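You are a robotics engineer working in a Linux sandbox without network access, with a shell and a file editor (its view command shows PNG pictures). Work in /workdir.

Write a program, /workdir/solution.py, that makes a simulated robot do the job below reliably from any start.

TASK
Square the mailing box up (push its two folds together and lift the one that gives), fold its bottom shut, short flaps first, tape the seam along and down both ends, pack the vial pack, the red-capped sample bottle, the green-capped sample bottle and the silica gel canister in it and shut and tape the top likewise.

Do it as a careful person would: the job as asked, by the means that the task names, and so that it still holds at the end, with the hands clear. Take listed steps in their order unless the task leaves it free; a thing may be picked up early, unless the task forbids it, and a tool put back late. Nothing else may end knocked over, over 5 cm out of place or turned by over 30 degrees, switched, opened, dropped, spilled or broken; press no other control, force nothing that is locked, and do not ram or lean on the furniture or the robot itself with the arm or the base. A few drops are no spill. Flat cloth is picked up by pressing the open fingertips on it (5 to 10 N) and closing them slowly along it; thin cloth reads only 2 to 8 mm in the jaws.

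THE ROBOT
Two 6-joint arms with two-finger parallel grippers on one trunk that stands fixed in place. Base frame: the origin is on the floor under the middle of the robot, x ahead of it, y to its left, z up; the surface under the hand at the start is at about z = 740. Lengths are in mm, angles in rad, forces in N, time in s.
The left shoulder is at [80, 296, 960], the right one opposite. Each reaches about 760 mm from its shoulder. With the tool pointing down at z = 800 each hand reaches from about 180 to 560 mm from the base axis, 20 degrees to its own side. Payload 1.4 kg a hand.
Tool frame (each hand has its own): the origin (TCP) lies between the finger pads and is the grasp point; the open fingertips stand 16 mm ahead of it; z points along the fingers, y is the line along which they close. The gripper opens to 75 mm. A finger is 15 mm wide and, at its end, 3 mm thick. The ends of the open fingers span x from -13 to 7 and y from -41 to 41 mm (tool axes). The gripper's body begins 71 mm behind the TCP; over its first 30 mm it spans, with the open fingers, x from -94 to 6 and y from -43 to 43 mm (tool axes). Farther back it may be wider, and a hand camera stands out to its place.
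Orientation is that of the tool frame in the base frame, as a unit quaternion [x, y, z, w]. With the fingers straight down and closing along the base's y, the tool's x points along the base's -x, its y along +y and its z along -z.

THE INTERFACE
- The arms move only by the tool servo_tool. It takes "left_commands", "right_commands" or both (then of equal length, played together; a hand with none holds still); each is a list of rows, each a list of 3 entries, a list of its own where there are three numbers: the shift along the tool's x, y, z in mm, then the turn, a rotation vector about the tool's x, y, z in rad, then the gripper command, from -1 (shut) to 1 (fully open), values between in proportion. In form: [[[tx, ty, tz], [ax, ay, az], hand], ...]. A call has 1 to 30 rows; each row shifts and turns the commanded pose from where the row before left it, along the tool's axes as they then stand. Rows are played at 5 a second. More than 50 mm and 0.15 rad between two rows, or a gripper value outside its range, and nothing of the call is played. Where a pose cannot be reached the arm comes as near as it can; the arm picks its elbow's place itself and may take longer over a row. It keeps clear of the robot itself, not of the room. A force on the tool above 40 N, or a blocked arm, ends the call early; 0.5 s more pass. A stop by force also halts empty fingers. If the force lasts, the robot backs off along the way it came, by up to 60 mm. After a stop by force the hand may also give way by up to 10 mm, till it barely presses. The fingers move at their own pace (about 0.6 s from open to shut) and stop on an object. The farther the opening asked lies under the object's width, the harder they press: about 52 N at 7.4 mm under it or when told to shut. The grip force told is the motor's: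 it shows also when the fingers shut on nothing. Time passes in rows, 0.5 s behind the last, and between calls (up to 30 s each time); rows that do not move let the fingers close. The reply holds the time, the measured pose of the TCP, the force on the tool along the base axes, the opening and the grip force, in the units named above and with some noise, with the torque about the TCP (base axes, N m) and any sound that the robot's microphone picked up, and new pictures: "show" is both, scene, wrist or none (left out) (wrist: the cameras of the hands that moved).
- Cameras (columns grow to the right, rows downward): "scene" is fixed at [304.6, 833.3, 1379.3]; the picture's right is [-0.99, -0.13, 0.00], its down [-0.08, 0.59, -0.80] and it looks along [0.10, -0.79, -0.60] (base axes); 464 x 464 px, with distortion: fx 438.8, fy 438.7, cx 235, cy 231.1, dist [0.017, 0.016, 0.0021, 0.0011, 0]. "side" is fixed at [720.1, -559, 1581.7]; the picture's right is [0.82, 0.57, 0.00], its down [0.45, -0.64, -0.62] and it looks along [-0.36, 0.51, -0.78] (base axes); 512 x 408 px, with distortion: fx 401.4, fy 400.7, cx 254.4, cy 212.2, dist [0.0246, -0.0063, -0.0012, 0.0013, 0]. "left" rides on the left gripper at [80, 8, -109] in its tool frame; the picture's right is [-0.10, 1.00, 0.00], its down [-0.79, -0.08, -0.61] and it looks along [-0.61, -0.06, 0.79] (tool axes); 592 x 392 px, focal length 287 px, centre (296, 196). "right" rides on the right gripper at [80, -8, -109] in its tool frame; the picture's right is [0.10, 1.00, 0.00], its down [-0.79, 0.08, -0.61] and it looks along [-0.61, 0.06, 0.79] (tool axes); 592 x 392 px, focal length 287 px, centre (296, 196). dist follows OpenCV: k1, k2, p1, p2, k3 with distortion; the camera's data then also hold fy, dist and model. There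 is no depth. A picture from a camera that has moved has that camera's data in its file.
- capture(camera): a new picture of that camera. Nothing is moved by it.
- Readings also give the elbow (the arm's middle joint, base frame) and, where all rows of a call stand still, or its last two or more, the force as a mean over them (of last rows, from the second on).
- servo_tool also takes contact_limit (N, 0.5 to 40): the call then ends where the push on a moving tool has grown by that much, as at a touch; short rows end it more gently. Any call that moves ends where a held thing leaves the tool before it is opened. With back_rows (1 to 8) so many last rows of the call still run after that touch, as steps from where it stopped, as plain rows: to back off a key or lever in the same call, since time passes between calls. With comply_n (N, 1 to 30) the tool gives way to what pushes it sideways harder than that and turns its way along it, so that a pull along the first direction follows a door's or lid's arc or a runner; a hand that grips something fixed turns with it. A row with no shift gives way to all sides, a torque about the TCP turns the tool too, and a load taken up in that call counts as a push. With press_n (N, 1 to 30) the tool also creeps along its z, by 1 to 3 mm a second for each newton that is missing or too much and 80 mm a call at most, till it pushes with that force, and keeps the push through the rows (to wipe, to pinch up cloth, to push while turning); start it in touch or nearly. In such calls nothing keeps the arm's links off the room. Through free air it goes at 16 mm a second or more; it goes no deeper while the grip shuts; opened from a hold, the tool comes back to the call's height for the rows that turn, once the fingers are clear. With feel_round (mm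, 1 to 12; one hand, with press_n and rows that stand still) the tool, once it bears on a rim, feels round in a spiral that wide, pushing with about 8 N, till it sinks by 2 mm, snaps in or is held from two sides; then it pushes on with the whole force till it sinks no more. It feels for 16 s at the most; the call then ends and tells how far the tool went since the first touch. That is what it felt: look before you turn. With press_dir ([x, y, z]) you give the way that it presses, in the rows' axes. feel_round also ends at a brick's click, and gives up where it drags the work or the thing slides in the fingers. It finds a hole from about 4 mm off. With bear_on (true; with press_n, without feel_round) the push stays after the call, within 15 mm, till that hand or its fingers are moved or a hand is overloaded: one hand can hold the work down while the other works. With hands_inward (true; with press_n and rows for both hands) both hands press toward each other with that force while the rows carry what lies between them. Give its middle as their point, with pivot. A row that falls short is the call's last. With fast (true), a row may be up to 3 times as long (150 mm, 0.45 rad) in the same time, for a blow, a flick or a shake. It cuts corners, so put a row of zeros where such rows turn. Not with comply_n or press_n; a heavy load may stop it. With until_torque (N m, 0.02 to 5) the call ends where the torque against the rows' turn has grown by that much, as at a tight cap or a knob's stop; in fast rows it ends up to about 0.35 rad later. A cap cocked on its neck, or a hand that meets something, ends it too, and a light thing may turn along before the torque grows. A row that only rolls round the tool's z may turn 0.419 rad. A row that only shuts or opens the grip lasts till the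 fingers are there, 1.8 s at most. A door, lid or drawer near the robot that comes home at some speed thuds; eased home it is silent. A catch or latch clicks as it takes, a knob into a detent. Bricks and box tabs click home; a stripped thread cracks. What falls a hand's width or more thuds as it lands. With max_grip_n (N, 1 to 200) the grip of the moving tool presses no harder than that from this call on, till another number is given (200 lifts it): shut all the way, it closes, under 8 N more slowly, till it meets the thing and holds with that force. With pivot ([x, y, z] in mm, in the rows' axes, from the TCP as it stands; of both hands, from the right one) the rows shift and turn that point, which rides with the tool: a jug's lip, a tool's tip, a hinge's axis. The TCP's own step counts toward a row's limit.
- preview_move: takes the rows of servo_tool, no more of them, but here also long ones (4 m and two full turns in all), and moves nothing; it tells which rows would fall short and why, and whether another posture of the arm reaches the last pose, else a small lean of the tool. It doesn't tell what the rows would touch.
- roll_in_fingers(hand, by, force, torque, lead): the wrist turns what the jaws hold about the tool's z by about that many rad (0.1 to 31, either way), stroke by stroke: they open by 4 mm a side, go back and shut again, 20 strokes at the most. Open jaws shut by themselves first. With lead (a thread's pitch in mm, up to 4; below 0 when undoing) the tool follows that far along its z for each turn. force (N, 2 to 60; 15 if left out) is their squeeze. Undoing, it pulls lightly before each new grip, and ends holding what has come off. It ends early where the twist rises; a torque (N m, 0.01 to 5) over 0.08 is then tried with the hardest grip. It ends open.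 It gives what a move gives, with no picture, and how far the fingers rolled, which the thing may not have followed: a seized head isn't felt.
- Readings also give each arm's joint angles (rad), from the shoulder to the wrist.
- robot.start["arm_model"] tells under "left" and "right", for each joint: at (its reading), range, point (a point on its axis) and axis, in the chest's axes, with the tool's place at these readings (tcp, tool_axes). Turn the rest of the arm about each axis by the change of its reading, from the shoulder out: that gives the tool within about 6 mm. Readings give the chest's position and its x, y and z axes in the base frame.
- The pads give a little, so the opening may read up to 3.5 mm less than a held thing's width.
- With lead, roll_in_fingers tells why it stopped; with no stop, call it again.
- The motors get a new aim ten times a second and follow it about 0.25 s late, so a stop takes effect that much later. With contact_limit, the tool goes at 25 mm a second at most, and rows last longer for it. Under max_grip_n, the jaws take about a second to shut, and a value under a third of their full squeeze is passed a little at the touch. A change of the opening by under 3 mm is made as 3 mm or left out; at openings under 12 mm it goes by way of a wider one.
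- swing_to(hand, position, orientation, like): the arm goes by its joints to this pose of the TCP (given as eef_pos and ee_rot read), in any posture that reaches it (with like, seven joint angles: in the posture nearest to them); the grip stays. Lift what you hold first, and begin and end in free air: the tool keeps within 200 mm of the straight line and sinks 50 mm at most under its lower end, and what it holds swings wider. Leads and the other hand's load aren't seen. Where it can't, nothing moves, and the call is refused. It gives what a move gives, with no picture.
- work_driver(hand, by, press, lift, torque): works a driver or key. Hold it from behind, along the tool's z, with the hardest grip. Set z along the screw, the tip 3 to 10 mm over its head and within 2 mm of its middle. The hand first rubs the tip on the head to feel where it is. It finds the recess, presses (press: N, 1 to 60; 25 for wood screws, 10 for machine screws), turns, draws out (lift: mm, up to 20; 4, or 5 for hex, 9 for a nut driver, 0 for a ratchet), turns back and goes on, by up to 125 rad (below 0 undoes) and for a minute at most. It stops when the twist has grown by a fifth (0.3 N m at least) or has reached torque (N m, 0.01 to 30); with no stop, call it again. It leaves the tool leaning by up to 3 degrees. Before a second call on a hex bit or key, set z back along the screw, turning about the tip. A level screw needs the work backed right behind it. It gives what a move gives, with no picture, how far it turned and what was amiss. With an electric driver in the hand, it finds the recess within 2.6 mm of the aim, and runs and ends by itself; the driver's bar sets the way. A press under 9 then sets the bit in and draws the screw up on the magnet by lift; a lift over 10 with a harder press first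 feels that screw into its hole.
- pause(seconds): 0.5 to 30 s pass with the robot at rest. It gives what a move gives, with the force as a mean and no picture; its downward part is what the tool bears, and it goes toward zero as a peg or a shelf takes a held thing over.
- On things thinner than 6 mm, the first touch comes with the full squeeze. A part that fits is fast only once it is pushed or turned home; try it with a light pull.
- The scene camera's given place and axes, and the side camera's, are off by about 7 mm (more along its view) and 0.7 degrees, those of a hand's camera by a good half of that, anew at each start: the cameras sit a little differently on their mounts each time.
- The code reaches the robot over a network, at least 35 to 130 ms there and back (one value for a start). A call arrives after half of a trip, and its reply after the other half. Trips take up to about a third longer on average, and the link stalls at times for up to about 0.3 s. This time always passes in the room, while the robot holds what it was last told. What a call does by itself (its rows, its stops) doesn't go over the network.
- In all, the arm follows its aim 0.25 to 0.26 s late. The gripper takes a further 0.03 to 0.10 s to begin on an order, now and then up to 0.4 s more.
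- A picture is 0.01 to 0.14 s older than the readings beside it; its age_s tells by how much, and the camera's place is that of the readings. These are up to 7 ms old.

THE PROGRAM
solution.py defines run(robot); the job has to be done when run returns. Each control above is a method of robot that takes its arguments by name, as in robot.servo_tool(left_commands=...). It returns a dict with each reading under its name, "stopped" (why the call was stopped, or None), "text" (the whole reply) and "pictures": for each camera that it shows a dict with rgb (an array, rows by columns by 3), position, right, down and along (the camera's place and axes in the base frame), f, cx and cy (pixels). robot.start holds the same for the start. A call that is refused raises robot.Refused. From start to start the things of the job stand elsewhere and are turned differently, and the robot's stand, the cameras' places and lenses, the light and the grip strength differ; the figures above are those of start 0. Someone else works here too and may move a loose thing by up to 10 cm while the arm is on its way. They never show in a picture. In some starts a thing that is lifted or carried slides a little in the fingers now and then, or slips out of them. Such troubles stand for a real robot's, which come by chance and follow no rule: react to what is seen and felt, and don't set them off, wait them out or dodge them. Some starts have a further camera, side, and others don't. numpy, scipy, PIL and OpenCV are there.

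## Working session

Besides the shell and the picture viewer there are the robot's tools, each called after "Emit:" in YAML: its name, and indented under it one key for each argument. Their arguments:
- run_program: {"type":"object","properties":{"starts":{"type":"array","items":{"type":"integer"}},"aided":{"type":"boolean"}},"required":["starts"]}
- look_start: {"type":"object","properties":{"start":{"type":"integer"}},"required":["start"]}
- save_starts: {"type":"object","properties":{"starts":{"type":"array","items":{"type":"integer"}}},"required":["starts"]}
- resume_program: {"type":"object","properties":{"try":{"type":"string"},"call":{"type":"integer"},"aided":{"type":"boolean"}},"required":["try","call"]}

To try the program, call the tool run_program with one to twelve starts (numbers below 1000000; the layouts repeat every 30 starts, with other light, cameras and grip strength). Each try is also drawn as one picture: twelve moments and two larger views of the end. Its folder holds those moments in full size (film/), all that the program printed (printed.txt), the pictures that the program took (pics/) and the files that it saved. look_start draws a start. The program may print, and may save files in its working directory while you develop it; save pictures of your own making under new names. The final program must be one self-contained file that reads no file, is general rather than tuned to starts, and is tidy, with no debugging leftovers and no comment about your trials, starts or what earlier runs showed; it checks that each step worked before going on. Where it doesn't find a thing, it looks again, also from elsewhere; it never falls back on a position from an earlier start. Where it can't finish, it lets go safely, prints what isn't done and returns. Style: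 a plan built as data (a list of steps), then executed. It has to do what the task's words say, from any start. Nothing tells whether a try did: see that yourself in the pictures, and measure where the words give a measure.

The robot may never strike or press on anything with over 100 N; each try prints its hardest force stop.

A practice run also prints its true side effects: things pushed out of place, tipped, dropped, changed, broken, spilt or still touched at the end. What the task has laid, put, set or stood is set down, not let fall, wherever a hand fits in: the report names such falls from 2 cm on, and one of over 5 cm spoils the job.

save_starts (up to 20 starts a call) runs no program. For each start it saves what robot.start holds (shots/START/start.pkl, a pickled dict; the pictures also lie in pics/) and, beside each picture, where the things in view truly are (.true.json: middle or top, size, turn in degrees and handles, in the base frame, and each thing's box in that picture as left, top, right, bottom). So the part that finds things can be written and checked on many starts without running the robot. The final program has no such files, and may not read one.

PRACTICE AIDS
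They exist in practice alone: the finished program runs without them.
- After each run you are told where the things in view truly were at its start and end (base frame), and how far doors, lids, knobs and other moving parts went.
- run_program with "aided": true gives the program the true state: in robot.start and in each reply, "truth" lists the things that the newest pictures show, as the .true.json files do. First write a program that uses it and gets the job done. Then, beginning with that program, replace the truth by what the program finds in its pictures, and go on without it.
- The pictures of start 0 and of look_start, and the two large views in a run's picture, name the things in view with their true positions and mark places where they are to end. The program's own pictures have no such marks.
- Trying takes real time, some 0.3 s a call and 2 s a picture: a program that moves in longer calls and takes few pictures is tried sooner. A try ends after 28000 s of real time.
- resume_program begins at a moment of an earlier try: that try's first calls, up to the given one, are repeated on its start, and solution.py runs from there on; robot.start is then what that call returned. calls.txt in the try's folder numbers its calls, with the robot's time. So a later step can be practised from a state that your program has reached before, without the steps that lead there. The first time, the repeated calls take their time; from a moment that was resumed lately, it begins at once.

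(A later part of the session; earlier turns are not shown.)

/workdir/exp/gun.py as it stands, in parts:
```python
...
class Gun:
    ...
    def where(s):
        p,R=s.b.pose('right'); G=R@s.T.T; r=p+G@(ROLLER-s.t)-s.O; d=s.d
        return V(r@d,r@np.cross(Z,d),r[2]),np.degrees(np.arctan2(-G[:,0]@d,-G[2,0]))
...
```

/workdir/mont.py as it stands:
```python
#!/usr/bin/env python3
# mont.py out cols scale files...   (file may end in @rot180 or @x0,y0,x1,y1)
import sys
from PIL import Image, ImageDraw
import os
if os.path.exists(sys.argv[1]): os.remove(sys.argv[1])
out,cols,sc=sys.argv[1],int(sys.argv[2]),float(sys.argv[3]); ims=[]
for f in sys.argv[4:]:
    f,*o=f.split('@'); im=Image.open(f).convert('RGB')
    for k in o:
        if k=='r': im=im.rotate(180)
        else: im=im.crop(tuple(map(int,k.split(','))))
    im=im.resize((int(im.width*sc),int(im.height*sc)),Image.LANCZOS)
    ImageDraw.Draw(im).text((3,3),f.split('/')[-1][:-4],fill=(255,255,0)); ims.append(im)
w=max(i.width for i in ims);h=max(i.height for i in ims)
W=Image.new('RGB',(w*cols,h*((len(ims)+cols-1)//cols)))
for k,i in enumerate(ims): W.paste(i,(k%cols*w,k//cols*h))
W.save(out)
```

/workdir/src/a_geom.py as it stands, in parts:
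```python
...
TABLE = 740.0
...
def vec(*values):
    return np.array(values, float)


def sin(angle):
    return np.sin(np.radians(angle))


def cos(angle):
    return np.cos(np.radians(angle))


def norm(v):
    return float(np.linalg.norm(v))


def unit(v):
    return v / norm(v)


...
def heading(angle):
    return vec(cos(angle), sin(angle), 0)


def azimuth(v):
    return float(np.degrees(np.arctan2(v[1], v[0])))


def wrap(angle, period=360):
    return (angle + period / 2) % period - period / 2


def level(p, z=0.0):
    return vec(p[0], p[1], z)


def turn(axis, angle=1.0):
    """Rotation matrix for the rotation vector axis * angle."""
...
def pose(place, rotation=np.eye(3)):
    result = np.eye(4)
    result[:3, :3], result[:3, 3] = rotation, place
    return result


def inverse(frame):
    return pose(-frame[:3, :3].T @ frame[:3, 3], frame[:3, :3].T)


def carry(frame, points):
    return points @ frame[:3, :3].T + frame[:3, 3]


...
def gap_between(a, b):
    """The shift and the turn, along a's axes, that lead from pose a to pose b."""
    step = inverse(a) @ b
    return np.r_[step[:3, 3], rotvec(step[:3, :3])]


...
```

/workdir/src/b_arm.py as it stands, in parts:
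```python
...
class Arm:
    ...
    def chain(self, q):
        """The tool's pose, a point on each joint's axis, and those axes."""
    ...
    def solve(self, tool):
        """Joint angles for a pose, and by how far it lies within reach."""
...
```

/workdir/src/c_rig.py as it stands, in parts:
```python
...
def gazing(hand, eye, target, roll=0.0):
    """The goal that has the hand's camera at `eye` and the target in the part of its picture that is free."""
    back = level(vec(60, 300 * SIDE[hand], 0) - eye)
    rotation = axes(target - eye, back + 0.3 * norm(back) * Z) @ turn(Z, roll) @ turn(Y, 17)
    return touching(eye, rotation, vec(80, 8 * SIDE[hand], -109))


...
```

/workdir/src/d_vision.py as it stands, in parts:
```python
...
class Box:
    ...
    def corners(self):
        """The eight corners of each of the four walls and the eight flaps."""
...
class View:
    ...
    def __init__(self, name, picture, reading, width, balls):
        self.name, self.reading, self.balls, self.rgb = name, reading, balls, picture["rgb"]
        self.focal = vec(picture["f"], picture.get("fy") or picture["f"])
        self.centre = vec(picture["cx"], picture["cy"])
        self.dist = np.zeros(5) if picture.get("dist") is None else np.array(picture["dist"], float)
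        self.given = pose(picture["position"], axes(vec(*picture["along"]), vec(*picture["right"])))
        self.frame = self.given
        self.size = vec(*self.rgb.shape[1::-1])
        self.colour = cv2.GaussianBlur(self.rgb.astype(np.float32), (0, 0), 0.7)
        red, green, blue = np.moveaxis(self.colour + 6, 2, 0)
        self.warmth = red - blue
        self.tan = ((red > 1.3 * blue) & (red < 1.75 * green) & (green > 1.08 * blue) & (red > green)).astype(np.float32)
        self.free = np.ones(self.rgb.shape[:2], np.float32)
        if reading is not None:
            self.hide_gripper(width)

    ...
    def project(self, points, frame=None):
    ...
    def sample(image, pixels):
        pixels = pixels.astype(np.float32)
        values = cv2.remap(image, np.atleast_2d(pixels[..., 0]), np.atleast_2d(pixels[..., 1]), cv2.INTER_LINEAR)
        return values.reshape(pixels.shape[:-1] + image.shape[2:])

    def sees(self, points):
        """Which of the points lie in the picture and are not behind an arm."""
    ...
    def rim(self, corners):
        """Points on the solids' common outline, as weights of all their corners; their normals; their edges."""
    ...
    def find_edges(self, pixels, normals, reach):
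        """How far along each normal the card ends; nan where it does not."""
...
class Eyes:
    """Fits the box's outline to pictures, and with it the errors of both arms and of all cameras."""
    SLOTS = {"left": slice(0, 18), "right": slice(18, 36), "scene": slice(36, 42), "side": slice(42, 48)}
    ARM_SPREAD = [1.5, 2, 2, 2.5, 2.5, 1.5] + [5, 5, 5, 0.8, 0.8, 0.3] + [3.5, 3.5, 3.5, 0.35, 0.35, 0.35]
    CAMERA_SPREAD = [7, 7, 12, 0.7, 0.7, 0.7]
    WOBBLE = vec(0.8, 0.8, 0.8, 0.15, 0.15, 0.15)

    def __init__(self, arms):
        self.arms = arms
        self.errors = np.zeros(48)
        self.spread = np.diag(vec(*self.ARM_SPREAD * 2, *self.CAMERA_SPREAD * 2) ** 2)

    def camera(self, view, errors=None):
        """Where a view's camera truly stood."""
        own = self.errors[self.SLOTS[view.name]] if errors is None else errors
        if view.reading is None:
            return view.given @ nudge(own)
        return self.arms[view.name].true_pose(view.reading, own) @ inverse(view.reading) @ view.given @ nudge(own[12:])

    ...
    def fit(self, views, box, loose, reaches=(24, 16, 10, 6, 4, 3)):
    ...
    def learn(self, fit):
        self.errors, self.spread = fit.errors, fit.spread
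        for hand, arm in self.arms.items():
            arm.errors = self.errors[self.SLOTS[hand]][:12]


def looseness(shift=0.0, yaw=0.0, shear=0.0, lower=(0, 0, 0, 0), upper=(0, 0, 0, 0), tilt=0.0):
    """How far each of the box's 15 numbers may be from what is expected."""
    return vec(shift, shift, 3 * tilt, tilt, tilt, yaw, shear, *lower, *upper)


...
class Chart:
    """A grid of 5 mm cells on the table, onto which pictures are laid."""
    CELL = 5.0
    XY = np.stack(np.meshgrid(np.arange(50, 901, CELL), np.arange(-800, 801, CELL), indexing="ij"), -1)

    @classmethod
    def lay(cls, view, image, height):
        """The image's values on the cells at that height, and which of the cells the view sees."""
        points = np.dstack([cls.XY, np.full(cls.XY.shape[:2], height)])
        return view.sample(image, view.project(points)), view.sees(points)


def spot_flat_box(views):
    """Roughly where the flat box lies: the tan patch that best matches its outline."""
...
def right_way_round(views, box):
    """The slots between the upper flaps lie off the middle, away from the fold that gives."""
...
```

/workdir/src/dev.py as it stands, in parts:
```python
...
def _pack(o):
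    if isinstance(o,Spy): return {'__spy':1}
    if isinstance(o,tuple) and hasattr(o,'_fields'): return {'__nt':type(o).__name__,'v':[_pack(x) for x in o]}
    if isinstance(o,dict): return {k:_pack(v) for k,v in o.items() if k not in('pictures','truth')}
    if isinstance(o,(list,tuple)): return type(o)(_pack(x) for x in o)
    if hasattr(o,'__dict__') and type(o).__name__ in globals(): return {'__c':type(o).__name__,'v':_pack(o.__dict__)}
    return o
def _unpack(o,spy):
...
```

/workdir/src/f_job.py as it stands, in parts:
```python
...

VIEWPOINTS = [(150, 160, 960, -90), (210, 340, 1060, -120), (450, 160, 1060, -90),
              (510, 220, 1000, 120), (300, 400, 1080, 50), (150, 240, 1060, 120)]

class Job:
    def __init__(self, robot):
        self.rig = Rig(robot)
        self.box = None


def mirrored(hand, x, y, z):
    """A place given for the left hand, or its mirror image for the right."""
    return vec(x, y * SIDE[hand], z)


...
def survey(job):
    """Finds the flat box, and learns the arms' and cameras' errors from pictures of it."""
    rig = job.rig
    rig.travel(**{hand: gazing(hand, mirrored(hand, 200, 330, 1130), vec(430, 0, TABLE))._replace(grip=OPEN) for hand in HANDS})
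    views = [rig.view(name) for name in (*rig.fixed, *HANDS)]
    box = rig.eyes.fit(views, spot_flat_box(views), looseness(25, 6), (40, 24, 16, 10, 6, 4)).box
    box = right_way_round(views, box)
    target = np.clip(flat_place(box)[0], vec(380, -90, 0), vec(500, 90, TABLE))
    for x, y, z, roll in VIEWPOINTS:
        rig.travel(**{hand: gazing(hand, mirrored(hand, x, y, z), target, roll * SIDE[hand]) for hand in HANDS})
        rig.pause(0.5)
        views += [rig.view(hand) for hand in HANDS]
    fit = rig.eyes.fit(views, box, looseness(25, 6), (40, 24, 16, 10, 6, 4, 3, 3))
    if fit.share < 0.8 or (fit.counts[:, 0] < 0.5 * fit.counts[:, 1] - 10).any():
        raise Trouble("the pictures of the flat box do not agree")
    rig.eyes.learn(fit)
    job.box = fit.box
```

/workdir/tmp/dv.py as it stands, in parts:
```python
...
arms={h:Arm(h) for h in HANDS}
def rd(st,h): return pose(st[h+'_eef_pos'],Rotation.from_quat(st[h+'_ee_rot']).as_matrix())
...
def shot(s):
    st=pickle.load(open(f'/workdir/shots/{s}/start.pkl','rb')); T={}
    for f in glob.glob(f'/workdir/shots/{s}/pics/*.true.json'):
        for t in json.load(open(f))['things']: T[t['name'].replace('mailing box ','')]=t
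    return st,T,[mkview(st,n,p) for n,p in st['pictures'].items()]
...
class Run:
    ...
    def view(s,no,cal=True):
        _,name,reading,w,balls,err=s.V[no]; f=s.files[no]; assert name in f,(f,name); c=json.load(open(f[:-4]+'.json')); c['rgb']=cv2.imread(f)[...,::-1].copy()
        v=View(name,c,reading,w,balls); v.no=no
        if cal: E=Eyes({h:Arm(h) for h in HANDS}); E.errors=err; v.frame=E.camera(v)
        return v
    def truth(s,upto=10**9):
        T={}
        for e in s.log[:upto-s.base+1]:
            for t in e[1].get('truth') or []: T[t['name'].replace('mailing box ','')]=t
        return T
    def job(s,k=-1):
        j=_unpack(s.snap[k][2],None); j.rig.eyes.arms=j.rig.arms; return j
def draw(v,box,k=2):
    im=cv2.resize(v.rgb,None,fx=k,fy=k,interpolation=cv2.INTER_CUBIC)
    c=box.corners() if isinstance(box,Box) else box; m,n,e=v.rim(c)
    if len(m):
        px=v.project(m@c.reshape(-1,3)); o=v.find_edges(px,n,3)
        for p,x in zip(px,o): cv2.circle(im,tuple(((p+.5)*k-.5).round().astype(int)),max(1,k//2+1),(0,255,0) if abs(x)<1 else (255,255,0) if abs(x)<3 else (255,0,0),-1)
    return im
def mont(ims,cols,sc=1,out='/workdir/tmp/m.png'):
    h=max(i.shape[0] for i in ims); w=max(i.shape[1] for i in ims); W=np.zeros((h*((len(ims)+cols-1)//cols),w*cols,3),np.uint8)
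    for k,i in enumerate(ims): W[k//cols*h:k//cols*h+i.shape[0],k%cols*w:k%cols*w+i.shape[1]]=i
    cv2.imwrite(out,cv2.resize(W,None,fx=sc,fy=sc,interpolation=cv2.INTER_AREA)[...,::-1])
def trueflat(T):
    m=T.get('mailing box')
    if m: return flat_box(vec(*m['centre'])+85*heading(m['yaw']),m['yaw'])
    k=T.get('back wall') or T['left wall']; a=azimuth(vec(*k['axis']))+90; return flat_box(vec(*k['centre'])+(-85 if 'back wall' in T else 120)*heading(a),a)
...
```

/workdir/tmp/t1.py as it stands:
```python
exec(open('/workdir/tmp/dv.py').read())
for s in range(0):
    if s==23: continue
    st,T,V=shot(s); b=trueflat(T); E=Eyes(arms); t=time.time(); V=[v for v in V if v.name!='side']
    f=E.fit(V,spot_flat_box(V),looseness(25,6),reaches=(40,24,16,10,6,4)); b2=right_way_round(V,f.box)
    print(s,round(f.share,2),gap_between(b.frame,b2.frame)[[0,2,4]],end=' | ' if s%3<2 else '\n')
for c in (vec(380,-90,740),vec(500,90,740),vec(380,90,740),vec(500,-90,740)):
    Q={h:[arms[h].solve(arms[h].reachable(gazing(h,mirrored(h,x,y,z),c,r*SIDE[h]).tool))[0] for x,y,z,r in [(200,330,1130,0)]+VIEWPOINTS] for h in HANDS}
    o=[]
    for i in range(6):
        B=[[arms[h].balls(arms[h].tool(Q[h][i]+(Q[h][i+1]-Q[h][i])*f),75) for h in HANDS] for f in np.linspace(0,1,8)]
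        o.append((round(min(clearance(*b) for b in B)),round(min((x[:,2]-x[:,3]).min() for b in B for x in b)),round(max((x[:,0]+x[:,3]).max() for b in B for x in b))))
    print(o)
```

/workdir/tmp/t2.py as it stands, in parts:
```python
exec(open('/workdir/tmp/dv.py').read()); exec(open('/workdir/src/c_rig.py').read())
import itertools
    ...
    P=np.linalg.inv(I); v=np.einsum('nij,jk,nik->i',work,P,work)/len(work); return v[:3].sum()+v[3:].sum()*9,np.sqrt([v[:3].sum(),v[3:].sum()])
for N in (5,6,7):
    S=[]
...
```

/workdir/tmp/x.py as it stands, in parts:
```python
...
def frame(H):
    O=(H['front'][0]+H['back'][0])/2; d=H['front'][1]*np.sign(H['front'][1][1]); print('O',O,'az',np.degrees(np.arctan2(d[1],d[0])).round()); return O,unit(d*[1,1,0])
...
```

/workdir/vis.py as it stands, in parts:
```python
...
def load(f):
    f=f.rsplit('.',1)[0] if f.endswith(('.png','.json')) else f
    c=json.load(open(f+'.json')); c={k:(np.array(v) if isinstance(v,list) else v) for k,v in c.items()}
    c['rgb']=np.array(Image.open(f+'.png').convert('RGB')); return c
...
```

```bash
cd /workdir && cat > tmp/t3.py <<'E'
exec(open('/workdir/tmp/dv.py').read())
A=arms['left']
for x,y,z,r in [(200,330,1130,0)]+VIEWPOINTS:
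    t=gazing('left',vec(x,y,z),vec(430,-53,740),r).tool; q=A.solve(t)[0]; print((x,y,z,r),np.degrees(q).round(),t[:3,3].round(),A.chain(q)[1][3:5].round().tolist())
L=Run(65).log
for s in (0,9,13,28):
    L=pickle.load(open(f'runs/065_start{s}/log.pkl','rb'))['log']; r=L[10][1]; print([l[:200] for l in r['text'].split('\n') if 'reach' in l]); t=rd(r,'left'); q=A.solve(t)[0]; print(np.degrees(q).round(),t[:3,3],A.chain(q)[1][3:5].round().tolist())
E
python3 tmp/t3.py; ./mont.py tmp/m.png 2 1 runs/065_start0/film/*0[23]*.png; ls runs/065_start0/film
```

```text
(200, 330, 1130, 0) [ 23.   5. 100.  92. -49.   7.] [ 290.  266. 1052.] [[331.0, 417.0, 1218.0], [311.0, 408.0, 1147.0]]
(150, 160, 960, -90) [-33. -24. 146.  14. -13. -31.] [265.  97. 927.] [[187.0, 218.0, 1121.0], [230.0, 190.0, 1067.0]]
(210, 340, 1060, -120) [ 58. -13. 163.  69. -62. -78.] [232. 260. 953.] [[131.0, 415.0, 1035.0], [107.0, 375.0, 978.0]]
(450, 160, 1060, -90) [ -3.  39.  86.  59. -51. -83.] [457. 125. 929.] [[481.0, 280.0, 1074.0], [475.0, 281.0, 1000.0]]
(510, 220, 1000, 120) [-20.  31.  74.  69. -31.  97.] [458. 108. 945.] [[444.0, 163.0, 1182.0], [452.0, 160.0, 1108.0]]
(300, 400, 1080, 50) [ 16.  28.  69. 103. -43.  47.] [ 366.  292. 1030.] [[438.0, 407.0, 1225.0], [414.0, 400.0, 1156.0]]
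(150, 240, 1060, 120) [-98. -36. 148.  46.  50.  39.] [184. 140. 975.] [[43.0, 186.0, 1135.0], [39.0, 160.0, 1066.0]]
["left hand out of reach, approached as far as the arm can: row 23 (row 23: the arm would meet the robot's body; short by 10.0 mm and 0.14 rad)"]
[ 51. -12. 161.  63. -58. -73.] [228.6 248.1 940.2] [[150.0, 411.0, 1040.0], [126.0, 381.0, 977.0]]
["left hand out of reach, approached as far as the arm can: row 20 (row 20: the arm would meet the robot's body; short by 3.0 mm and 0.052 rad)", "right hand out of reach, approached as far as the arm can: row 20 (row 20: the arm would meet the robot's body; short by 7.0 mm and 0.105 rad)"]
[ 49. -13. 158.  63. -48. -68.] [216.6 249.2 923.9] [[159.0, 414.0, 1052.0], [136.0, 388.0, 987.0]]
["left hand out of reach, approached as far as the arm can: row 24 (row 24: the arm would meet the robot's body; short by 7.0 mm and 0.087 rad)", "right hand out of reach, approached as far as the arm can: row 24 (row 24: the arm would meet the robot's body; short by 9.0 mm and 0.122 rad)"]
[ 46. -27. 165.  50. -62. -93.] [246.  253.1 938.2] [[134.0, 378.0, 1052.0], [127.0, 370.0, 979.0]]
["left hand out of reach, approached as far as the arm can: row 13 (row 13: the arm would meet the robot's body; short by 6.0 mm and 0.105 rad)"]
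[ 22. -12. 156.  44. -45. -56.] [215.  208.1 894. ] [[207.0, 359.0, 1055.0], [197.0, 355.0, 982.0]]
00_0s.png
01_3s.png
02_9s.png
03_15s.png
04_20s.png
05_21s.png
06_32s.png
07_37s.png
08_38s.png
09_44s.png
10_50s.png
11_50s.png
```

```bash
cd /workdir && python3 - <<'E'
s=open('tmp/t2.py').read()
s=s.replace("; exec(open('/workdir/src/c_rig.py').read())","")
s=s.replace("    d=norm(","    if max(np.degrees(A.solve(g)[0][2]) for g in G)>140 or min((np.hypot(b[-34:,0]-60,b[-34:,1]-300)-b[-34:,3]).min() for b in Bs)<125 or min((b[-34:,0]-b[-34:,3]).min() for b in Bs)<130: continue\n    d=norm(")
s=s.replace("for N in (5,6,7)","for N in (5,6)")
open('tmp/t2.py','w').write(s)
E
python3 tmp/t2.py
```

```text
47
241
5 [(270, 220, 1000, 90), (270, 400, 1060, -90), (330, 160, 1060, 0), (270, 160, 1000, -60), (510, 220, 1000, 120)] [2.23, 0.41]
6 [(450, 160, 1060, -90), (270, 400, 1060, -90), (210, 280, 1000, -30), (210, 100, 1180, -90), (510, 220, 1000, 120), (270, 220, 1000, 90)] [2.0, 0.4]
```

```bash
cd /workdir && python3 - <<'E'
s=open('src/f_job.py').read()
import re
a=s.index('VIEWPOINTS = '); b=s.index('class Job')
s=s[:a]+'''VIEWPOINTS = [(270, 220, 1000, 90), (510, 220, 1000, 120), (450, 160, 1060, -90),
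              (270, 400, 1060, -90), (270, 160, 1000, -60)]


'''+s[b:]
s=s.replace("mirrored(hand, 200, 330, 1130)","mirrored(hand, 200, 260, 1130)")
open('src/f_job.py','w').write(s)
E
sed -i 's/for i in range(6)/for i in range(5)/; s/(200,330,1130,0)/(200,260,1130,0)/' tmp/t1.py; python3 tmp/t1.py; ./bd
```

```text
[(85, 867, 393), (76, 867, 529), (117, 882, 587), (235, 867, 587), (157, 845, 460)]
[(80, 866, 402), (66, 866, 534), (104, 866, 568), (246, 863, 568), (164, 855, 457)]
[(85, 867, 393), (76, 867, 529), (117, 882, 587), (235, 867, 587), (157, 845, 460)]
[(80, 866, 402), (66, 866, 534), (104, 866, 568), (246, 863, 568), (164, 855, 457)]
```

Emit:
run_program:
  starts: [0]
  aided: true

```text
start 0: the program ran to its end; ended at 31 s after 25 calls; force stops 0; side effects: none; picture: runs/066_start0/film.png
truly, at the start (base frame, mm): mailing box middle [427.0, 32.0, 742.0], turned -87.0 degrees; vial pack middle [358.0, 258.0, 759.0], turned -87.0 degrees; mailing box inside top [383.0, 30.0, 828.0], turned -87.0 degrees; red-capped sample bottle middle [301.0, -331.0, 775.0], turned -74.0 degrees; green-capped sample bottle middle [554.0, 244.0, 775.0], turned 61.0 degrees; silica gel canister middle [598.0, 375.0, 761.0], turned -93.0 degrees; mailing box back bottom flap middle [341.0, -142.0, 752.0], turned to 0.0 degrees (shut 90.0, open 0.0); mailing box right bottom flap middle [347.0, -177.0, 745.0], turned to -0.0 degrees (shut 90.0, open 0.0); mailing box back wall middle [435.0, -138.0, 752.0], turned to 178.0 degrees (shut 90.0, open 0.0); mailing box right wall middle [437.0, -173.0, 745.0], turned to 2.0 degrees (shut 90.0, open 0.0); mailing box front bottom flap middle [333.0, 28.0, 742.0], turned to 0.0 degrees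 (shut 90.0, open 0.0); mailing box left bottom flap middle [336.0, 63.0, 749.0], turned to 0.0 degrees (shut 90.0, open 0.0); mailing box left wall middle [426.0, 67.0, 749.0], turned to 2.0 degrees (shut 90.0, open 0.0); mailing box back top flap middle [529.0, -133.0, 752.0], turned to 0.0 degrees (shut 90.0, open 0.0); mailing box right top flap middle [527.0, -169.0, 745.0], turned to -0.0 degrees (shut 90.0, open 0.0); mailing box front top flap middle [521.0, 36.0, 742.0], turned to 0.0 degrees (shut 90.0, open 0.0)
truly, at the end (base frame, mm): mailing box middle [427.0, 32.0, 742.0], turned -87.0 degrees; vial pack middle [358.0, 258.0, 759.0], turned -87.0 degrees; mailing box inside top [383.0, 30.0, 828.0], turned -87.0 degrees; red-capped sample bottle middle [301.0, -331.0, 775.0], turned -74.0 degrees; green-capped sample bottle middle [554.0, 244.0, 775.0], turned 61.0 degrees; silica gel canister middle [598.0, 375.0, 761.0], turned -93.0 degrees; mailing box back bottom flap middle [341.0, -142.0, 752.0], turned to 0.0 degrees (shut 90.0, open 0.0); mailing box back wall middle [435.0, -138.0, 752.0], turned to 178.0 degrees (shut 90.0, open 0.0); mailing box right bottom flap middle [347.0, -177.0, 745.0], turned to -0.0 degrees (shut 90.0, open 0.0); mailing box left bottom flap middle [336.0, 63.0, 749.0], turned to 0.0 degrees (shut 90.0, open 0.0); mailing box right wall middle [437.0, -173.0, 745.0], turned to 2.0 degrees (shut 90.0, open 0.0); mailing box left wall middle [426.0, 67.0, 749.0], turned to 2.0 degrees (shut 90.0, open 0.0); mailing box front bottom flap middle [333.0, 28.0, 742.0], turned to 0.0 degrees (shut 90.0, open 0.0); mailing box back top flap middle [529.0, -133.0, 752.0], turned to 0.0 degrees (shut 90.0, open 0.0);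 mailing box right top flap middle [527.0, -169.0, 745.0], turned to -0.0 degrees (shut 90.0, open 0.0); mailing box left top flap middle [515.0, 71.0, 749.0], turned to 0.0 degrees (shut 90.0, open 0.0)
truly, parts that move: mailing box back bottom flap turns from 90 (shut) to 0 (open) degrees: 0 at the start, 0 to 0 on the way, 0 at the end; mailing box right bottom flap turns from 90 (shut) to 0 (open) degrees: -0 at the start, -0 to -0 on the way, -0 at the end; mailing box back wall turns from 90 (shut) to 0 (open) degrees: 178 at the start, 178 to 178 on the way, 178 at the end; mailing box right wall turns from 90 (shut) to 0 (open) degrees: 2 at the start, 2 to 2 on the way, 2 at the end; mailing box front bottom flap turns from 90 (shut) to 0 (open) degrees: 0 at the start, 0 to 0 on the way, 0 at the end; mailing box left bottom flap turns from 90 (shut) to 0 (open) degrees: 0 at the start, 0 to 0 on the way, 0 at the end; mailing box left wall turns from 90 (shut) to 0 (open) degrees: 2 at the start, 2 to 2 on the way, 2 at the end; mailing box back top flap turns from 90 (shut) to 0 (open) degrees: 0 at the start, 0 to 0 on the way, 0 at the end
[25 t31] find the flat box box [430.  30. 828.] az-88 sh2 fl[0. 0. 0. 0.] err[-3.  2.  0.] 0.7 
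real 67 s 14 pics
```

```bash
cd /workdir; cat > tmp/t4.py <<'E'
exec(open('/workdir/tmp/dv.py').read())
R=Run(66); V=[R.view(n) for n in R.V]; j=R.job(); b=j.box; print(R.fits[-1][4:]); 
np.set_printoptions(precision=2)
E=Eyes(arms); tb=trueflat(R.truth())
for bb,lo in ((b,looseness(25,6)),(tb,looseness(.5,.3))):
    f=E.fit(V,bb,lo,(24,10,6,4,3,3)); print(gap_between(tb.frame,f.box.frame),f.doubt[:6]); print(f.errors[:18]); print(f.errors[18:36]); print(f.errors[36:]); print(np.sqrt(np.diag(f.spread))[:18])
E.learn(f); print('wobble'); 
for v in V: print(v.name,gap_between(E.camera(v),v.frame))
# residual in mm by panel edge
c=f.box.corners(); acc={}
for v in V:
    if v.reading is None: continue
    m,n,e=v.rim(c); P=m@c.reshape(-1,3); o=v.find_edges(v.project(P),n,3)*np.linalg.norm(P-v.frame[:3,3],axis=1)/287
    L=carry(inverse(f.box.frame),P)
    for mi,l,x in zip(m,L,o):
        k=np.flatnonzero(mi)[0]//8; key=(k,'end' if abs(l[2])>131 else 'fold'); acc.setdefault(key,[]).append(x)
print([(k,len(x),round(float(np.nanmedian(x)),1)) for k,x in sorted(acc.items())])
mont([draw(v,f.box,1) for v in V[2:]],4,.62)
E
python3 tmp/t4.py
```

```text
(np.float64(0.9899295065458208), array([[156., 156.],
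       [199., 199.],
       [146., 147.],
       [210., 213.],
       [ 93.,  93.],
       [ 67.,  68.],
       [135., 138.],
       [107., 109.],
       [133., 135.],
       [107., 107.],
       [188., 191.],
       [177., 179.],
       [135., 137.],
       [113., 114.]]))
[ 2.69  0.   -2.98  0.   -0.72  0.  ] [3.2  3.48 0.   0.   0.   0.31]
[-0.68  0.43  0.09 -3.08  0.96  1.   -8.98 -0.75 -1.01  0.02 -0.87 -0.03 -0.49 -1.71  0.04  0.34 -0.04  0.05]
[ 0.22  0.04  0.39  1.92 -2.62  1.04  8.65  1.67 -0.59 -0.65 -0.46  0.01 -3.28 -1.08  0.93 -0.06 -0.01  0.15]
[-3.08  1.48  3.94 -0.13 -0.11  0.54 -2.24  1.03 -5.95 -0.43 -0.02  0.3 ]
[0.47 0.34 0.39 0.39 0.14 0.46 3.5  3.44 2.58 0.16 0.31 0.29 1.11 1.18 1.68 0.13 0.22 0.28]
[ 0.02  0.   -0.06  0.   -0.31  0.  ] [0.49 0.49 0.   0.   0.   0.21]
[ -0.35   0.4    0.16  -3.1    0.96   0.94 -13.43  -0.75  -1.25   0.04  -0.91  -0.01  -0.4   -1.61  -0.14   0.33  -0.05   0.03]
[ 0.61  0.04  0.39  1.92 -2.62  1.03  7.98  1.66 -0.59 -0.64 -0.46  0.02 -3.26 -1.05  0.89 -0.06 -0.02  0.15]
[ 0.16  2.91  2.3  -0.14 -0.16  0.21 -0.51 -0.5  -3.52 -0.39 -0.16 -0.  ]
[0.42 0.34 0.39 0.39 0.14 0.46 1.73 2.29 2.57 0.16 0.31 0.29 1.11 1.16 1.66 0.13 0.22 0.28]
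wobble
scene [-0.06  0.02  0.01 -0.01 -0.    0.01]
side [-0.06  0.    0.03 -0.02 -0.   -0.  ]
left [-0.2   0.06  0.1  -0.02 -0.05 -0.01]
right [ 0.01 -0.07 -0.17  0.01  0.02 -0.02]
left [-0.1   0.09 -0.15  0.02  0.04 -0.06]
right [-0.12 -0.19 -0.11  0.04  0.02  0.06]
left [-0.12 -0.05 -0.21  0.    0.01 -0.02]
right [-0.35  0.33  0.29 -0.07 -0.01  0.07]
left [ 0.1  -0.6   0.6   0.1   0.05  0.05]
right [ 0.5  -0.3   0.43  0.04  0.11 -0.03]
left [-0.04 -0.04 -0.26  0.04 -0.09  0.11]
right [ 0.21 -0.18  0.04  0.04  0.04 -0.14]
left [ 0.21  0.3  -0.07 -0.1   0.05 -0.06]
right [-0.51  0.33 -0.46 -0.09 -0.16  0.06]
[((np.int64(0), 'fold'), 60, 0.2), ((np.int64(1), 'fold'), 52, 0.7), ((np.int64(2), 'fold'), 96, -0.4), ((np.int64(3), 'fold'), 81, -0.1), ((np.int64(4), 'end'), 67, 0.2), ((np.int64(4), 'fold'), 42, -0.1), ((np.int64(5), 'fold'), 39, 0.6), ((np.int64(6), 'end'), 216, -0.0), ((np.int64(6), 'fold'), 81, 0.1), ((np.int64(7), 'end'), 127, -0.5), ((np.int64(7), 'fold'), 76, 0.3), ((np.int64(8), 'end'), 139, -0.2), ((np.int64(8), 'fold'), 72, -0.8), ((np.int64(9), 'end'), 23, 2.9), ((np.int64(9), 'fold'), 39, -0.2), ((np.int64(10), 'end'), 165, 0.1), ((np.int64(10), 'fold'), 90, -0.1), ((np.int64(11), 'end'), 65, -0.4), ((np.int64(11), 'fold'), 94, 0.0)]
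```

View /workdir/tmp/m.png

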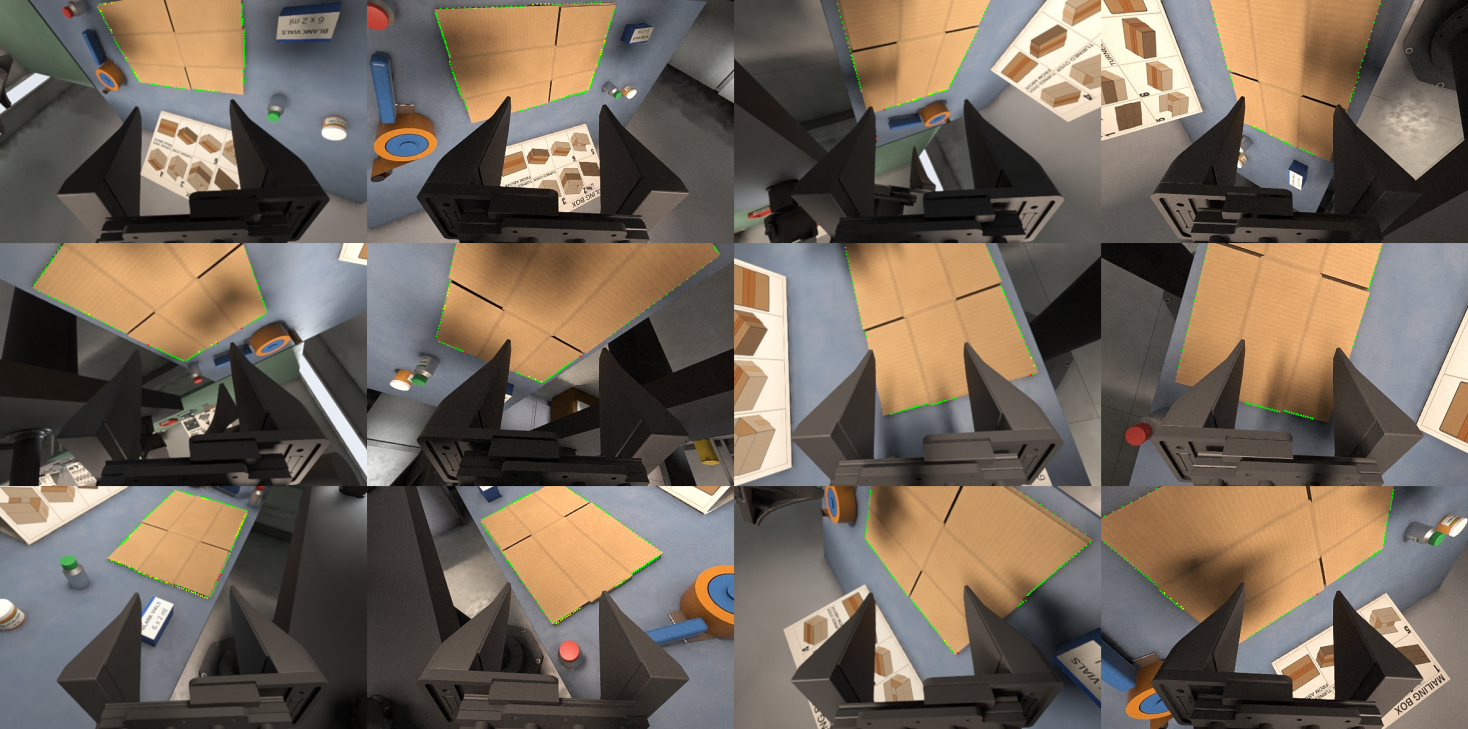

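```bash
cd /workdir && sed -i 's/\[5, 5, 5, 0.8, 0.8, 0.3\] + \[3.5, 3.5, 3.5, 0.35, 0.35, 0.35\]/[8, 6, 5, 0.8, 0.8, 0.3] + [3, 3, 3, 0.35, 0.35, 0.35]/; s/WOBBLE = vec(0.8, 0.8, 0.8, 0.15, 0.15, 0.15)/WOBBLE = vec(0.6, 0.6, 0.6, 0.12, 0.12, 0.12)/' src/d_vision.py; cat >> tmp/dv.py <<'E'
def ortho(v,c,yaw,z,W=120,H=120,s=2):
    a,b=np.meshgrid(np.arange(W*s)/s-W/2,H/2-np.arange(H*s)/s); P=level(c,z)+a[...,None]*heading(yaw)+b[...,None]*heading(yaw+90)
    return v.sample(v.rgb,v.project(P)).copy()
def gridon(im,s=2,step=20):
    H,W=im.shape[:2]
    for x in range(-400,401,step):
        for y in range(-400,401,step): cv2.circle(im,(int(W/2+x*s),int(H/2+y*s)),2 if x==y==0 else 1,(0,255,0),-1)
    return im
E
cat > tmp/t5.py <<'E'
exec(open('/workdir/tmp/dv.py').read())
R=Run(66); E=R.job().rig.eyes; V=[R.view(n) for n in R.V]; T=R.truth()
for v in V: v.frame=E.camera(v)
ims=[]
for n,z in (('vial pack',778),('red-capped sample bottle',810),('green-capped sample bottle',810),('silica gel canister',782)):
    t=T[n]; c=level(t['centre'],z); W=sorted([v for v in V if v.sees(c[None])[0]],key=lambda v:norm(v.frame[:3,3]-c)/unit(v.frame[:3,3]-c)[2])
    ims+=[gridon(ortho(v,c,t['yaw'],z,110,90)) for v in W[:3]]
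mont(ims,6)
G=Run.__new__(Run)
import shutil; shutil.copy('tmp/m.png','tmp/m1.png')
print(T['blue tape gun'])
ims=[]
for s in (23,13):
    st,T,V=shot(s); E=Eyes(arms); f=E.fit(V,right_way_round(V,E.fit(V,spot_flat_box(V),looseness(25,6),(40,24,16,10,6,4)).box),looseness(25,6)); t=T['blue tape gun']
    v=[v for v in V if v.name=='right'][0]; ims.append(gridon(ortho(v,t['centre'],t['yaw'],793,330,180)))
mont([cv2.imread('tmp/m1.png')[...,::-1],np.hstack(ims)],1)
E
python3 tmp/t5.py
```

```text
{'name': 'blue tape gun', 'centre': [522.0, -384.0, 769.0], 'size': [307.0, 125.0, 58.0], 'yaw': -16.0, 'tilt': 0, 'foot_top_z': [740.0, 798.0], 'handles': [[427.0, -374.0, 769.0]]}Traceback (most recent call last):
  File "/workdir/tmp/t5.py", line 14, in <module>
    st,T,V=shot(s); E=Eyes(arms); f=E.fit(V,right_way_round(V,E.fit(V,spot_flat_box(V),looseness(25,6),(40,24,16,10,6,4)).box),looseness(25,6)); t=T['blue tape gun']
                                                                                                                                                   ~^^^^^^^^^^^^^^^^^
KeyError: 'blue tape gun'
```

View /workdir/tmp/m.png

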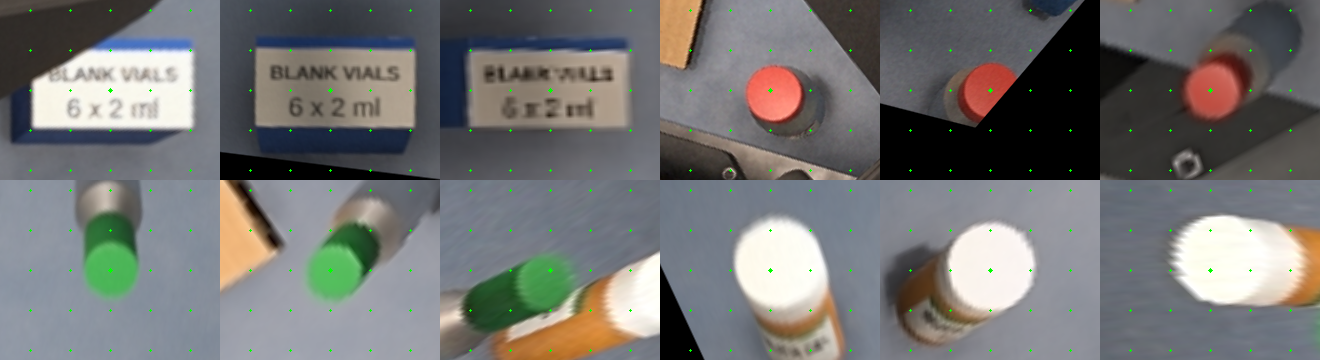

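```bash
cd /workdir && cat > tmp/t5.py <<'E'
exec(open('/workdir/tmp/dv.py').read())
R=Run(66); E=R.job().rig.eyes; V=[R.view(n) for n in R.V]; T=R.truth()
for v in V: v.frame=E.camera(v)
t=T['blue tape gun']; ims=[gridon(ortho(V[i],t['centre'],t['yaw'],793,330,180)) for i in (3,11)]
S={}
for s in range(30):
    st,T,V=shot(s); E=Eyes(arms); f=E.fit(V,right_way_round(V,E.fit(V,spot_flat_box(V),looseness(25,6),(40,24,16,10,6,4)).box),looseness(25,6)); E.learn(f); S[s]=(f.errors,_pack(f.box))
    for v in V: v.frame=E.camera(v)
    if s in(23,20): t=T['blue tape gun']; v=[v for v in V if v.name=='right'][0]; ims.append(gridon(ortho(v,t['centre'],t['yaw'],793,330,180))) if 'blue tape gun' in T else 0
pickle.dump(S,open('tmp/cal.pkl','wb'))
mont(ims,2)
E
sed -i "s/if s in(23,20): t=T/if s in(23,20,12,18) and 'blue tape gun' in T and len(ims)<4: t=T/" tmp/t5.py; python3 tmp/t5.py
```

```text
(no output)
```

View /workdir/tmp/m.png

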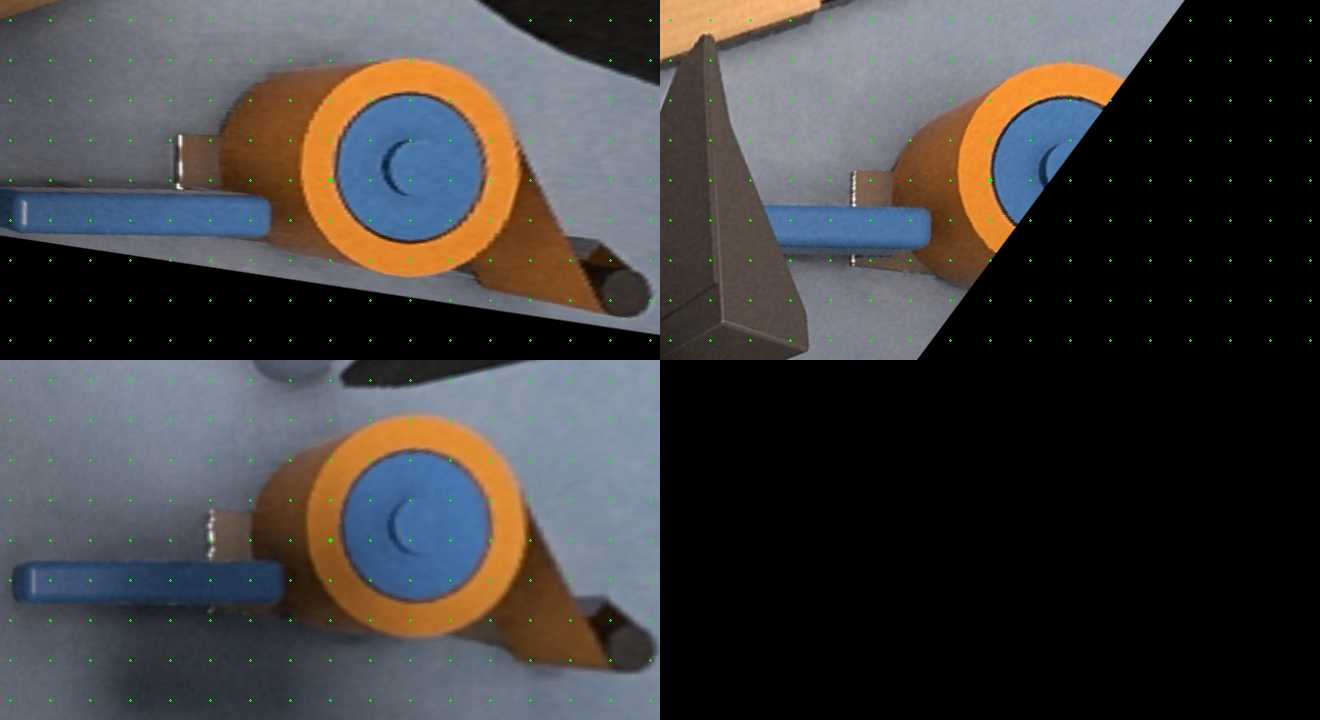

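```bash
cd /workdir && sed -i 's/(red < 1.75 \* green)/(red < 2.1 * green)/' src/d_vision.py && cat > src/e_things.py <<'E'
# ---------------------------------------------------------------- the loose things

def disc(*radii):
    return np.array([r * heading(a + r) for r in radii for a in range(0, 360, 20)])


def oblong(x0, x1, y0, y1):
    """Points round a rectangle."""
    xs, ys = np.linspace(x0, x1, 14), np.linspace(y0, y1, 5)
    return np.array([(x, y, 0) for x in xs for y in (y0, y1)] + [(x, y, 0) for x in (x0, x1) for y in ys])


@dataclass(frozen=True)
class Kind:
    """What a thing looks like from above: points on its top that have its colour, and points round it that have not."""
    name: str
    colour: str
    height: float
    radius: float
    inside: np.ndarray
    outside: np.ndarray
    period: float = 0.0


VIALS = Kind("vial pack", "white", 38, 19, np.vstack([oblong(-36, 36, -15, 18), oblong(-30, 30, -12, 2)]),
             np.vstack([oblong(-42, 42, -21, 24), oblong(-50, 50, -28, 31)]), 180)
RED = Kind("red-capped sample bottle", "red", 70, 13, disc(5, 11), disc(16, 22))
GREEN = Kind("green-capped sample bottle", "green", 70, 13, disc(5, 11), disc(16, 22))
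CANISTER = Kind("silica gel canister", "white", 42, 22, disc(10, 20), disc(25, 33))
GUN = Kind("tape gun", "blue", 54, 37, np.vstack([disc(20, 34), oblong(-180, -72, -32, -17) - 8 * Z]),
           np.vstack([disc(41, 48), oblong(-200, -58, -39, -10) - 8 * Z]), 360)
ITEMS = (VIALS, RED, GREEN, CANISTER)


def colours(view):
    """Masks of the colours that tell the things apart, judged against the table's own blue."""
    red, green, blue = np.moveaxis(view.colour + 6, 2, 0)
    cool = np.log(blue / red)
    laid, seen = Chart.lay(view, np.dstack([cool, green]), TABLE)
    laid = laid[seen & (laid[..., 0] > 0.12) & (np.hypot(*np.moveaxis(Chart.XY - (400, 0), 2, 0)) < 550)]
    tint, light = np.median(laid, 0) if len(laid) > 20 else (0.35, 110)
    masks = {"red": (red > 1.4 * green) & (green < 1.22 * blue),
             "green": (green > 1.25 * red) & (green > 1.12 * blue),
             "white": (cool < 0.3 * tint) & (cool > -0.3) & (green > 0.9 * light) & (red < 1.2 * green) & (green < 1.15 * red),
             "blue": (cool > 1.2 * tint + 0.17) & (blue > green),
             "table": (cool > 0.5 * tint) & (cool < 1.25 * tint + 0.15) & (blue > green)}
    return {name: mask.astype(np.float32) for name, mask in masks.items()}


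def match(kind, views, places):
    """How well the thing fits the pictures at each place (x, y, angle): 1 at best."""
    points = np.vstack([kind.inside, kind.outside])
    c, s = cos(places[:, 2:]), sin(places[:, 2:])
    world = np.stack([places[:, :1] + c * points[:, 0] - s * points[:, 1], places[:, 1:2] + s * points[:, 0] + c * points[:, 1],
                      np.broadcast_to(points[:, 2] + TABLE + kind.height, (len(places), len(points)))], -1)
    total, count = np.zeros(world.shape[:2]), np.full(world.shape[:2], 1e-6)
    for view in views:
        middle = world[len(world) // 2].mean(0)
        if view.sees(middle + disc(0, 25)).mean() > 0.3:
            pixels, ray = view.project(world), view.frame[:3, 3] - middle
            weight = view.sample(view.free, pixels) * unit(ray)[2] ** 2 / norm(ray)
            total, count = total + weight * view.sample(view.masks[kind.colour], pixels), count + weight
    share = np.where(count > 1e-4, total / count, 0.5)
    return share[:, :len(kind.inside)].mean(1) - share[:, len(kind.inside):].mean(1)


def spot(kind, views, near=None, radius=140, taken=()):
    """The pose on the table of a thing that the views show, or None."""
    evidence, count = 0, 0.3
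    for view in views:
        view.masks = view.masks or colours(view)
        mask, seen = Chart.lay(view, view.masks[kind.colour], TABLE + kind.height)
        evidence, count = evidence + mask * seen, count + seen
    offsets = np.hypot(*np.mgrid[-12:13, -12:13]) * Chart.CELL
    core, ring = offsets < kind.radius, (offsets > kind.radius + 6) & (offsets < kind.radius + 22)
    scores = cv2.filter2D(evidence / count, -1, core / core.sum() - ring / ring.sum())
    if near is not None:
        scores[Chart.distance(near) > radius] = 0
    for place in taken:
        scores[Chart.distance(place) < 35] = 0
    best = (0.5, None)
    for _ in range(5):
        cell = np.unravel_index(scores.argmax(), scores.shape)
        if scores[cell] < 0.15:
            break
        place = vec(*Chart.XY[cell], 0)
        scores[Chart.distance(place) < 30] = 0
        for step, turns in ((4, np.arange(-kind.period / 2, kind.period / 2 + 1, 5)), (2, np.arange(-6, 7, 1.5)), (1, np.arange(-2, 2.1, 0.5))):
            shifts = np.arange(-3, 4) * step
            places = place + np.stack(np.meshgrid(shifts, shifts, turns if kind.period else [0]), -1).reshape(-1, 3)
            fits = match(kind, views, places)
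            place = places[fits > fits.max() - 0.01].mean(0) if step < 4 else places[fits.argmax()]
        if fits.max() > best[0]:
            best = (fits.max(), pose(level(place, TABLE), turn(Z, place[2])))
    return best[1]


def bare_table(views):
    """The cells of the chart where the pictures show the table top."""
    votes, count = 0, 0
    for view in views:
        view.masks = view.masks or colours(view)
        mask, seen = Chart.lay(view, view.masks["table"], TABLE)
        votes, count = votes + mask * seen, count + seen
    return cv2.medianBlur((votes > 0.34 * count + 0.1).astype(np.uint8), 5) > 0


E
python3 - <<'E'
s=open('/workdir/src/d_vision.py').read()
s=s.replace('''        self.frame = self.given
''','''        self.frame, self.masks = self.given, None
''')
s=s.replace('''        return view.sample(image, view.project(points)), view.sees(points)
''','''        return view.sample(image, view.project(points)), view.sees(points[::2, ::2]).repeat(2, 0).repeat(2, 1)

    @classmethod
    def distance(cls, place):
        return np.linalg.norm(cls.XY - place[:2], axis=-1)
''')
s=s.replace("np.arange(50, 901, CELL), np.arange(-800, 801, CELL)","np.arange(0, 900, CELL), np.arange(-800, 800, CELL)")
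open('/workdir/src/d_vision.py','w').write(s)
s=open('/workdir/src/e_things.py').read()
s=s.replace("(np.hypot(*np.moveaxis(Chart.XY - (400, 0), 2, 0)) < 550)","(Chart.distance(400 * X) < 550)")
open('/workdir/src/e_things.py','w').write(s)
E
cat > tmp/t6.py <<'E'
exec(open('/workdir/tmp/dv.py').read())
S=pickle.load(open('tmp/cal.pkl','rb')); ims=[]; t0=time.time(); LAY={}
for s in range(30):
    st,T,V=shot(s); E=Eyes(arms); E.errors=S[s][0]; box=_unpack(S[s][1],None)
    for v in V: v.frame=E.camera(v)
    o=[]; taken=[]; B=bare_table(V); im=np.dstack([B*90+20]*3).astype(np.uint8); px=lambda p:(int((p[1]+800)/5),int(p[0]/5)); P={}
    for k in (*ITEMS,GUN):
        p=spot(k,V,taken=taken); t=T.get(k.name if k is not GUN else 'blue tape gun')
        if p is not None: taken.append(p[:3,3]); P[k.name]=p
        c=t and vec(*t['centre'])+(turn(Z,t['yaw'])@vec(35,7.5,0) if k is GUN else 0)
        o.append('--' if p is None else '?' if not t else f"{norm((p[:3,3]-c)[:2]):.0f}"+(f"/{wrap(azimuth(p[:3,0])-t['yaw'],k.period):.0f}" if k.period else ''))
        if p is not None:
            cv2.circle(im,px(p[:3,3]),11 if k is GUN else 5,{'white':(255,255,255),'red':(255,0,0),'green':(0,255,0),'blue':(60,120,255)}[k.colour],-1)
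            if k is GUN: cv2.line(im,px(carry(p,vec(-188,-24,0))),px(carry(p,vec(0,-24,0))),(60,120,255),4); cv2.line(im,px(p[:3,3]),px(carry(p,vec(106,-58,0))),(60,120,255),4)
    cv2.fillConvexPoly(im,cv2.convexHull(np.array([px(p) for p in box.corners().reshape(-1,3)])),(200,150,90))
    for x in (200,400,600): cv2.line(im,px((x,-800)),px((x,800)),(0,90,90),1)
    for y in (-600,-300,0,300): cv2.line(im,px((0,y)),px((900,y)),(0,90,90),1)
    im=im[::-1,::-1][10:,30:].copy(); cv2.putText(im,str(s),(2,14),0,.5,(255,255,0)); ims.append(im); LAY[s]=(B,P,_pack(box))
    print(s,' '.join(o),end=' | ' if s%3<2 else '\n')
pickle.dump(LAY,open('tmp/lay.pkl','wb')); print(time.time()-t0); mont(ims,5)
E
python3 tmp/t6.py
```

```text
0 2/-1 10 3 2 -- | 1 12/1 10 15 25 ? | 2 9/0 4 4 4 ?
3 5/0 4 2 2 -- | 4 7/-1 8 2 4 -- | 5 13/0 8 11 11 ?
6 2/0 5 4 5 ? | 7 4/1 4 6 6 ? | 8 11/2 2 8 7 ?
9 7/-1 3 3 3 -- | 10 3/-0 2 2 2 ? | 11 8/0 7 4 6 --
12 4/0 2 2 3 ? | 13 9/0 3 4 5 ? | 14 2/-1 7 914 8 ?
15 0/-1 3 4 6 ? | 16 4/-1 4 5 7 ? | 17 4/1 2 6 3 ?
18 7/2 -- 4 2 ? | 19 4/-1 2 3 2 ? | 20 7/-0 4 4 4 ?
21 14/1 15 10 9 12/1 | 22 10/2 -- 7 10 ? | 23 8/0 20 6 3 6/2
24 7/-1 9 3 3 ? | 25 4/-1 3 2 3 ? | 26 5/-1 2 5 6 ?
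27 6/-1 -- 3 2 ? | 28 11/-1 8 6 10 -- | 29 12/0 5 7 5 ?
85.55998992919922
```

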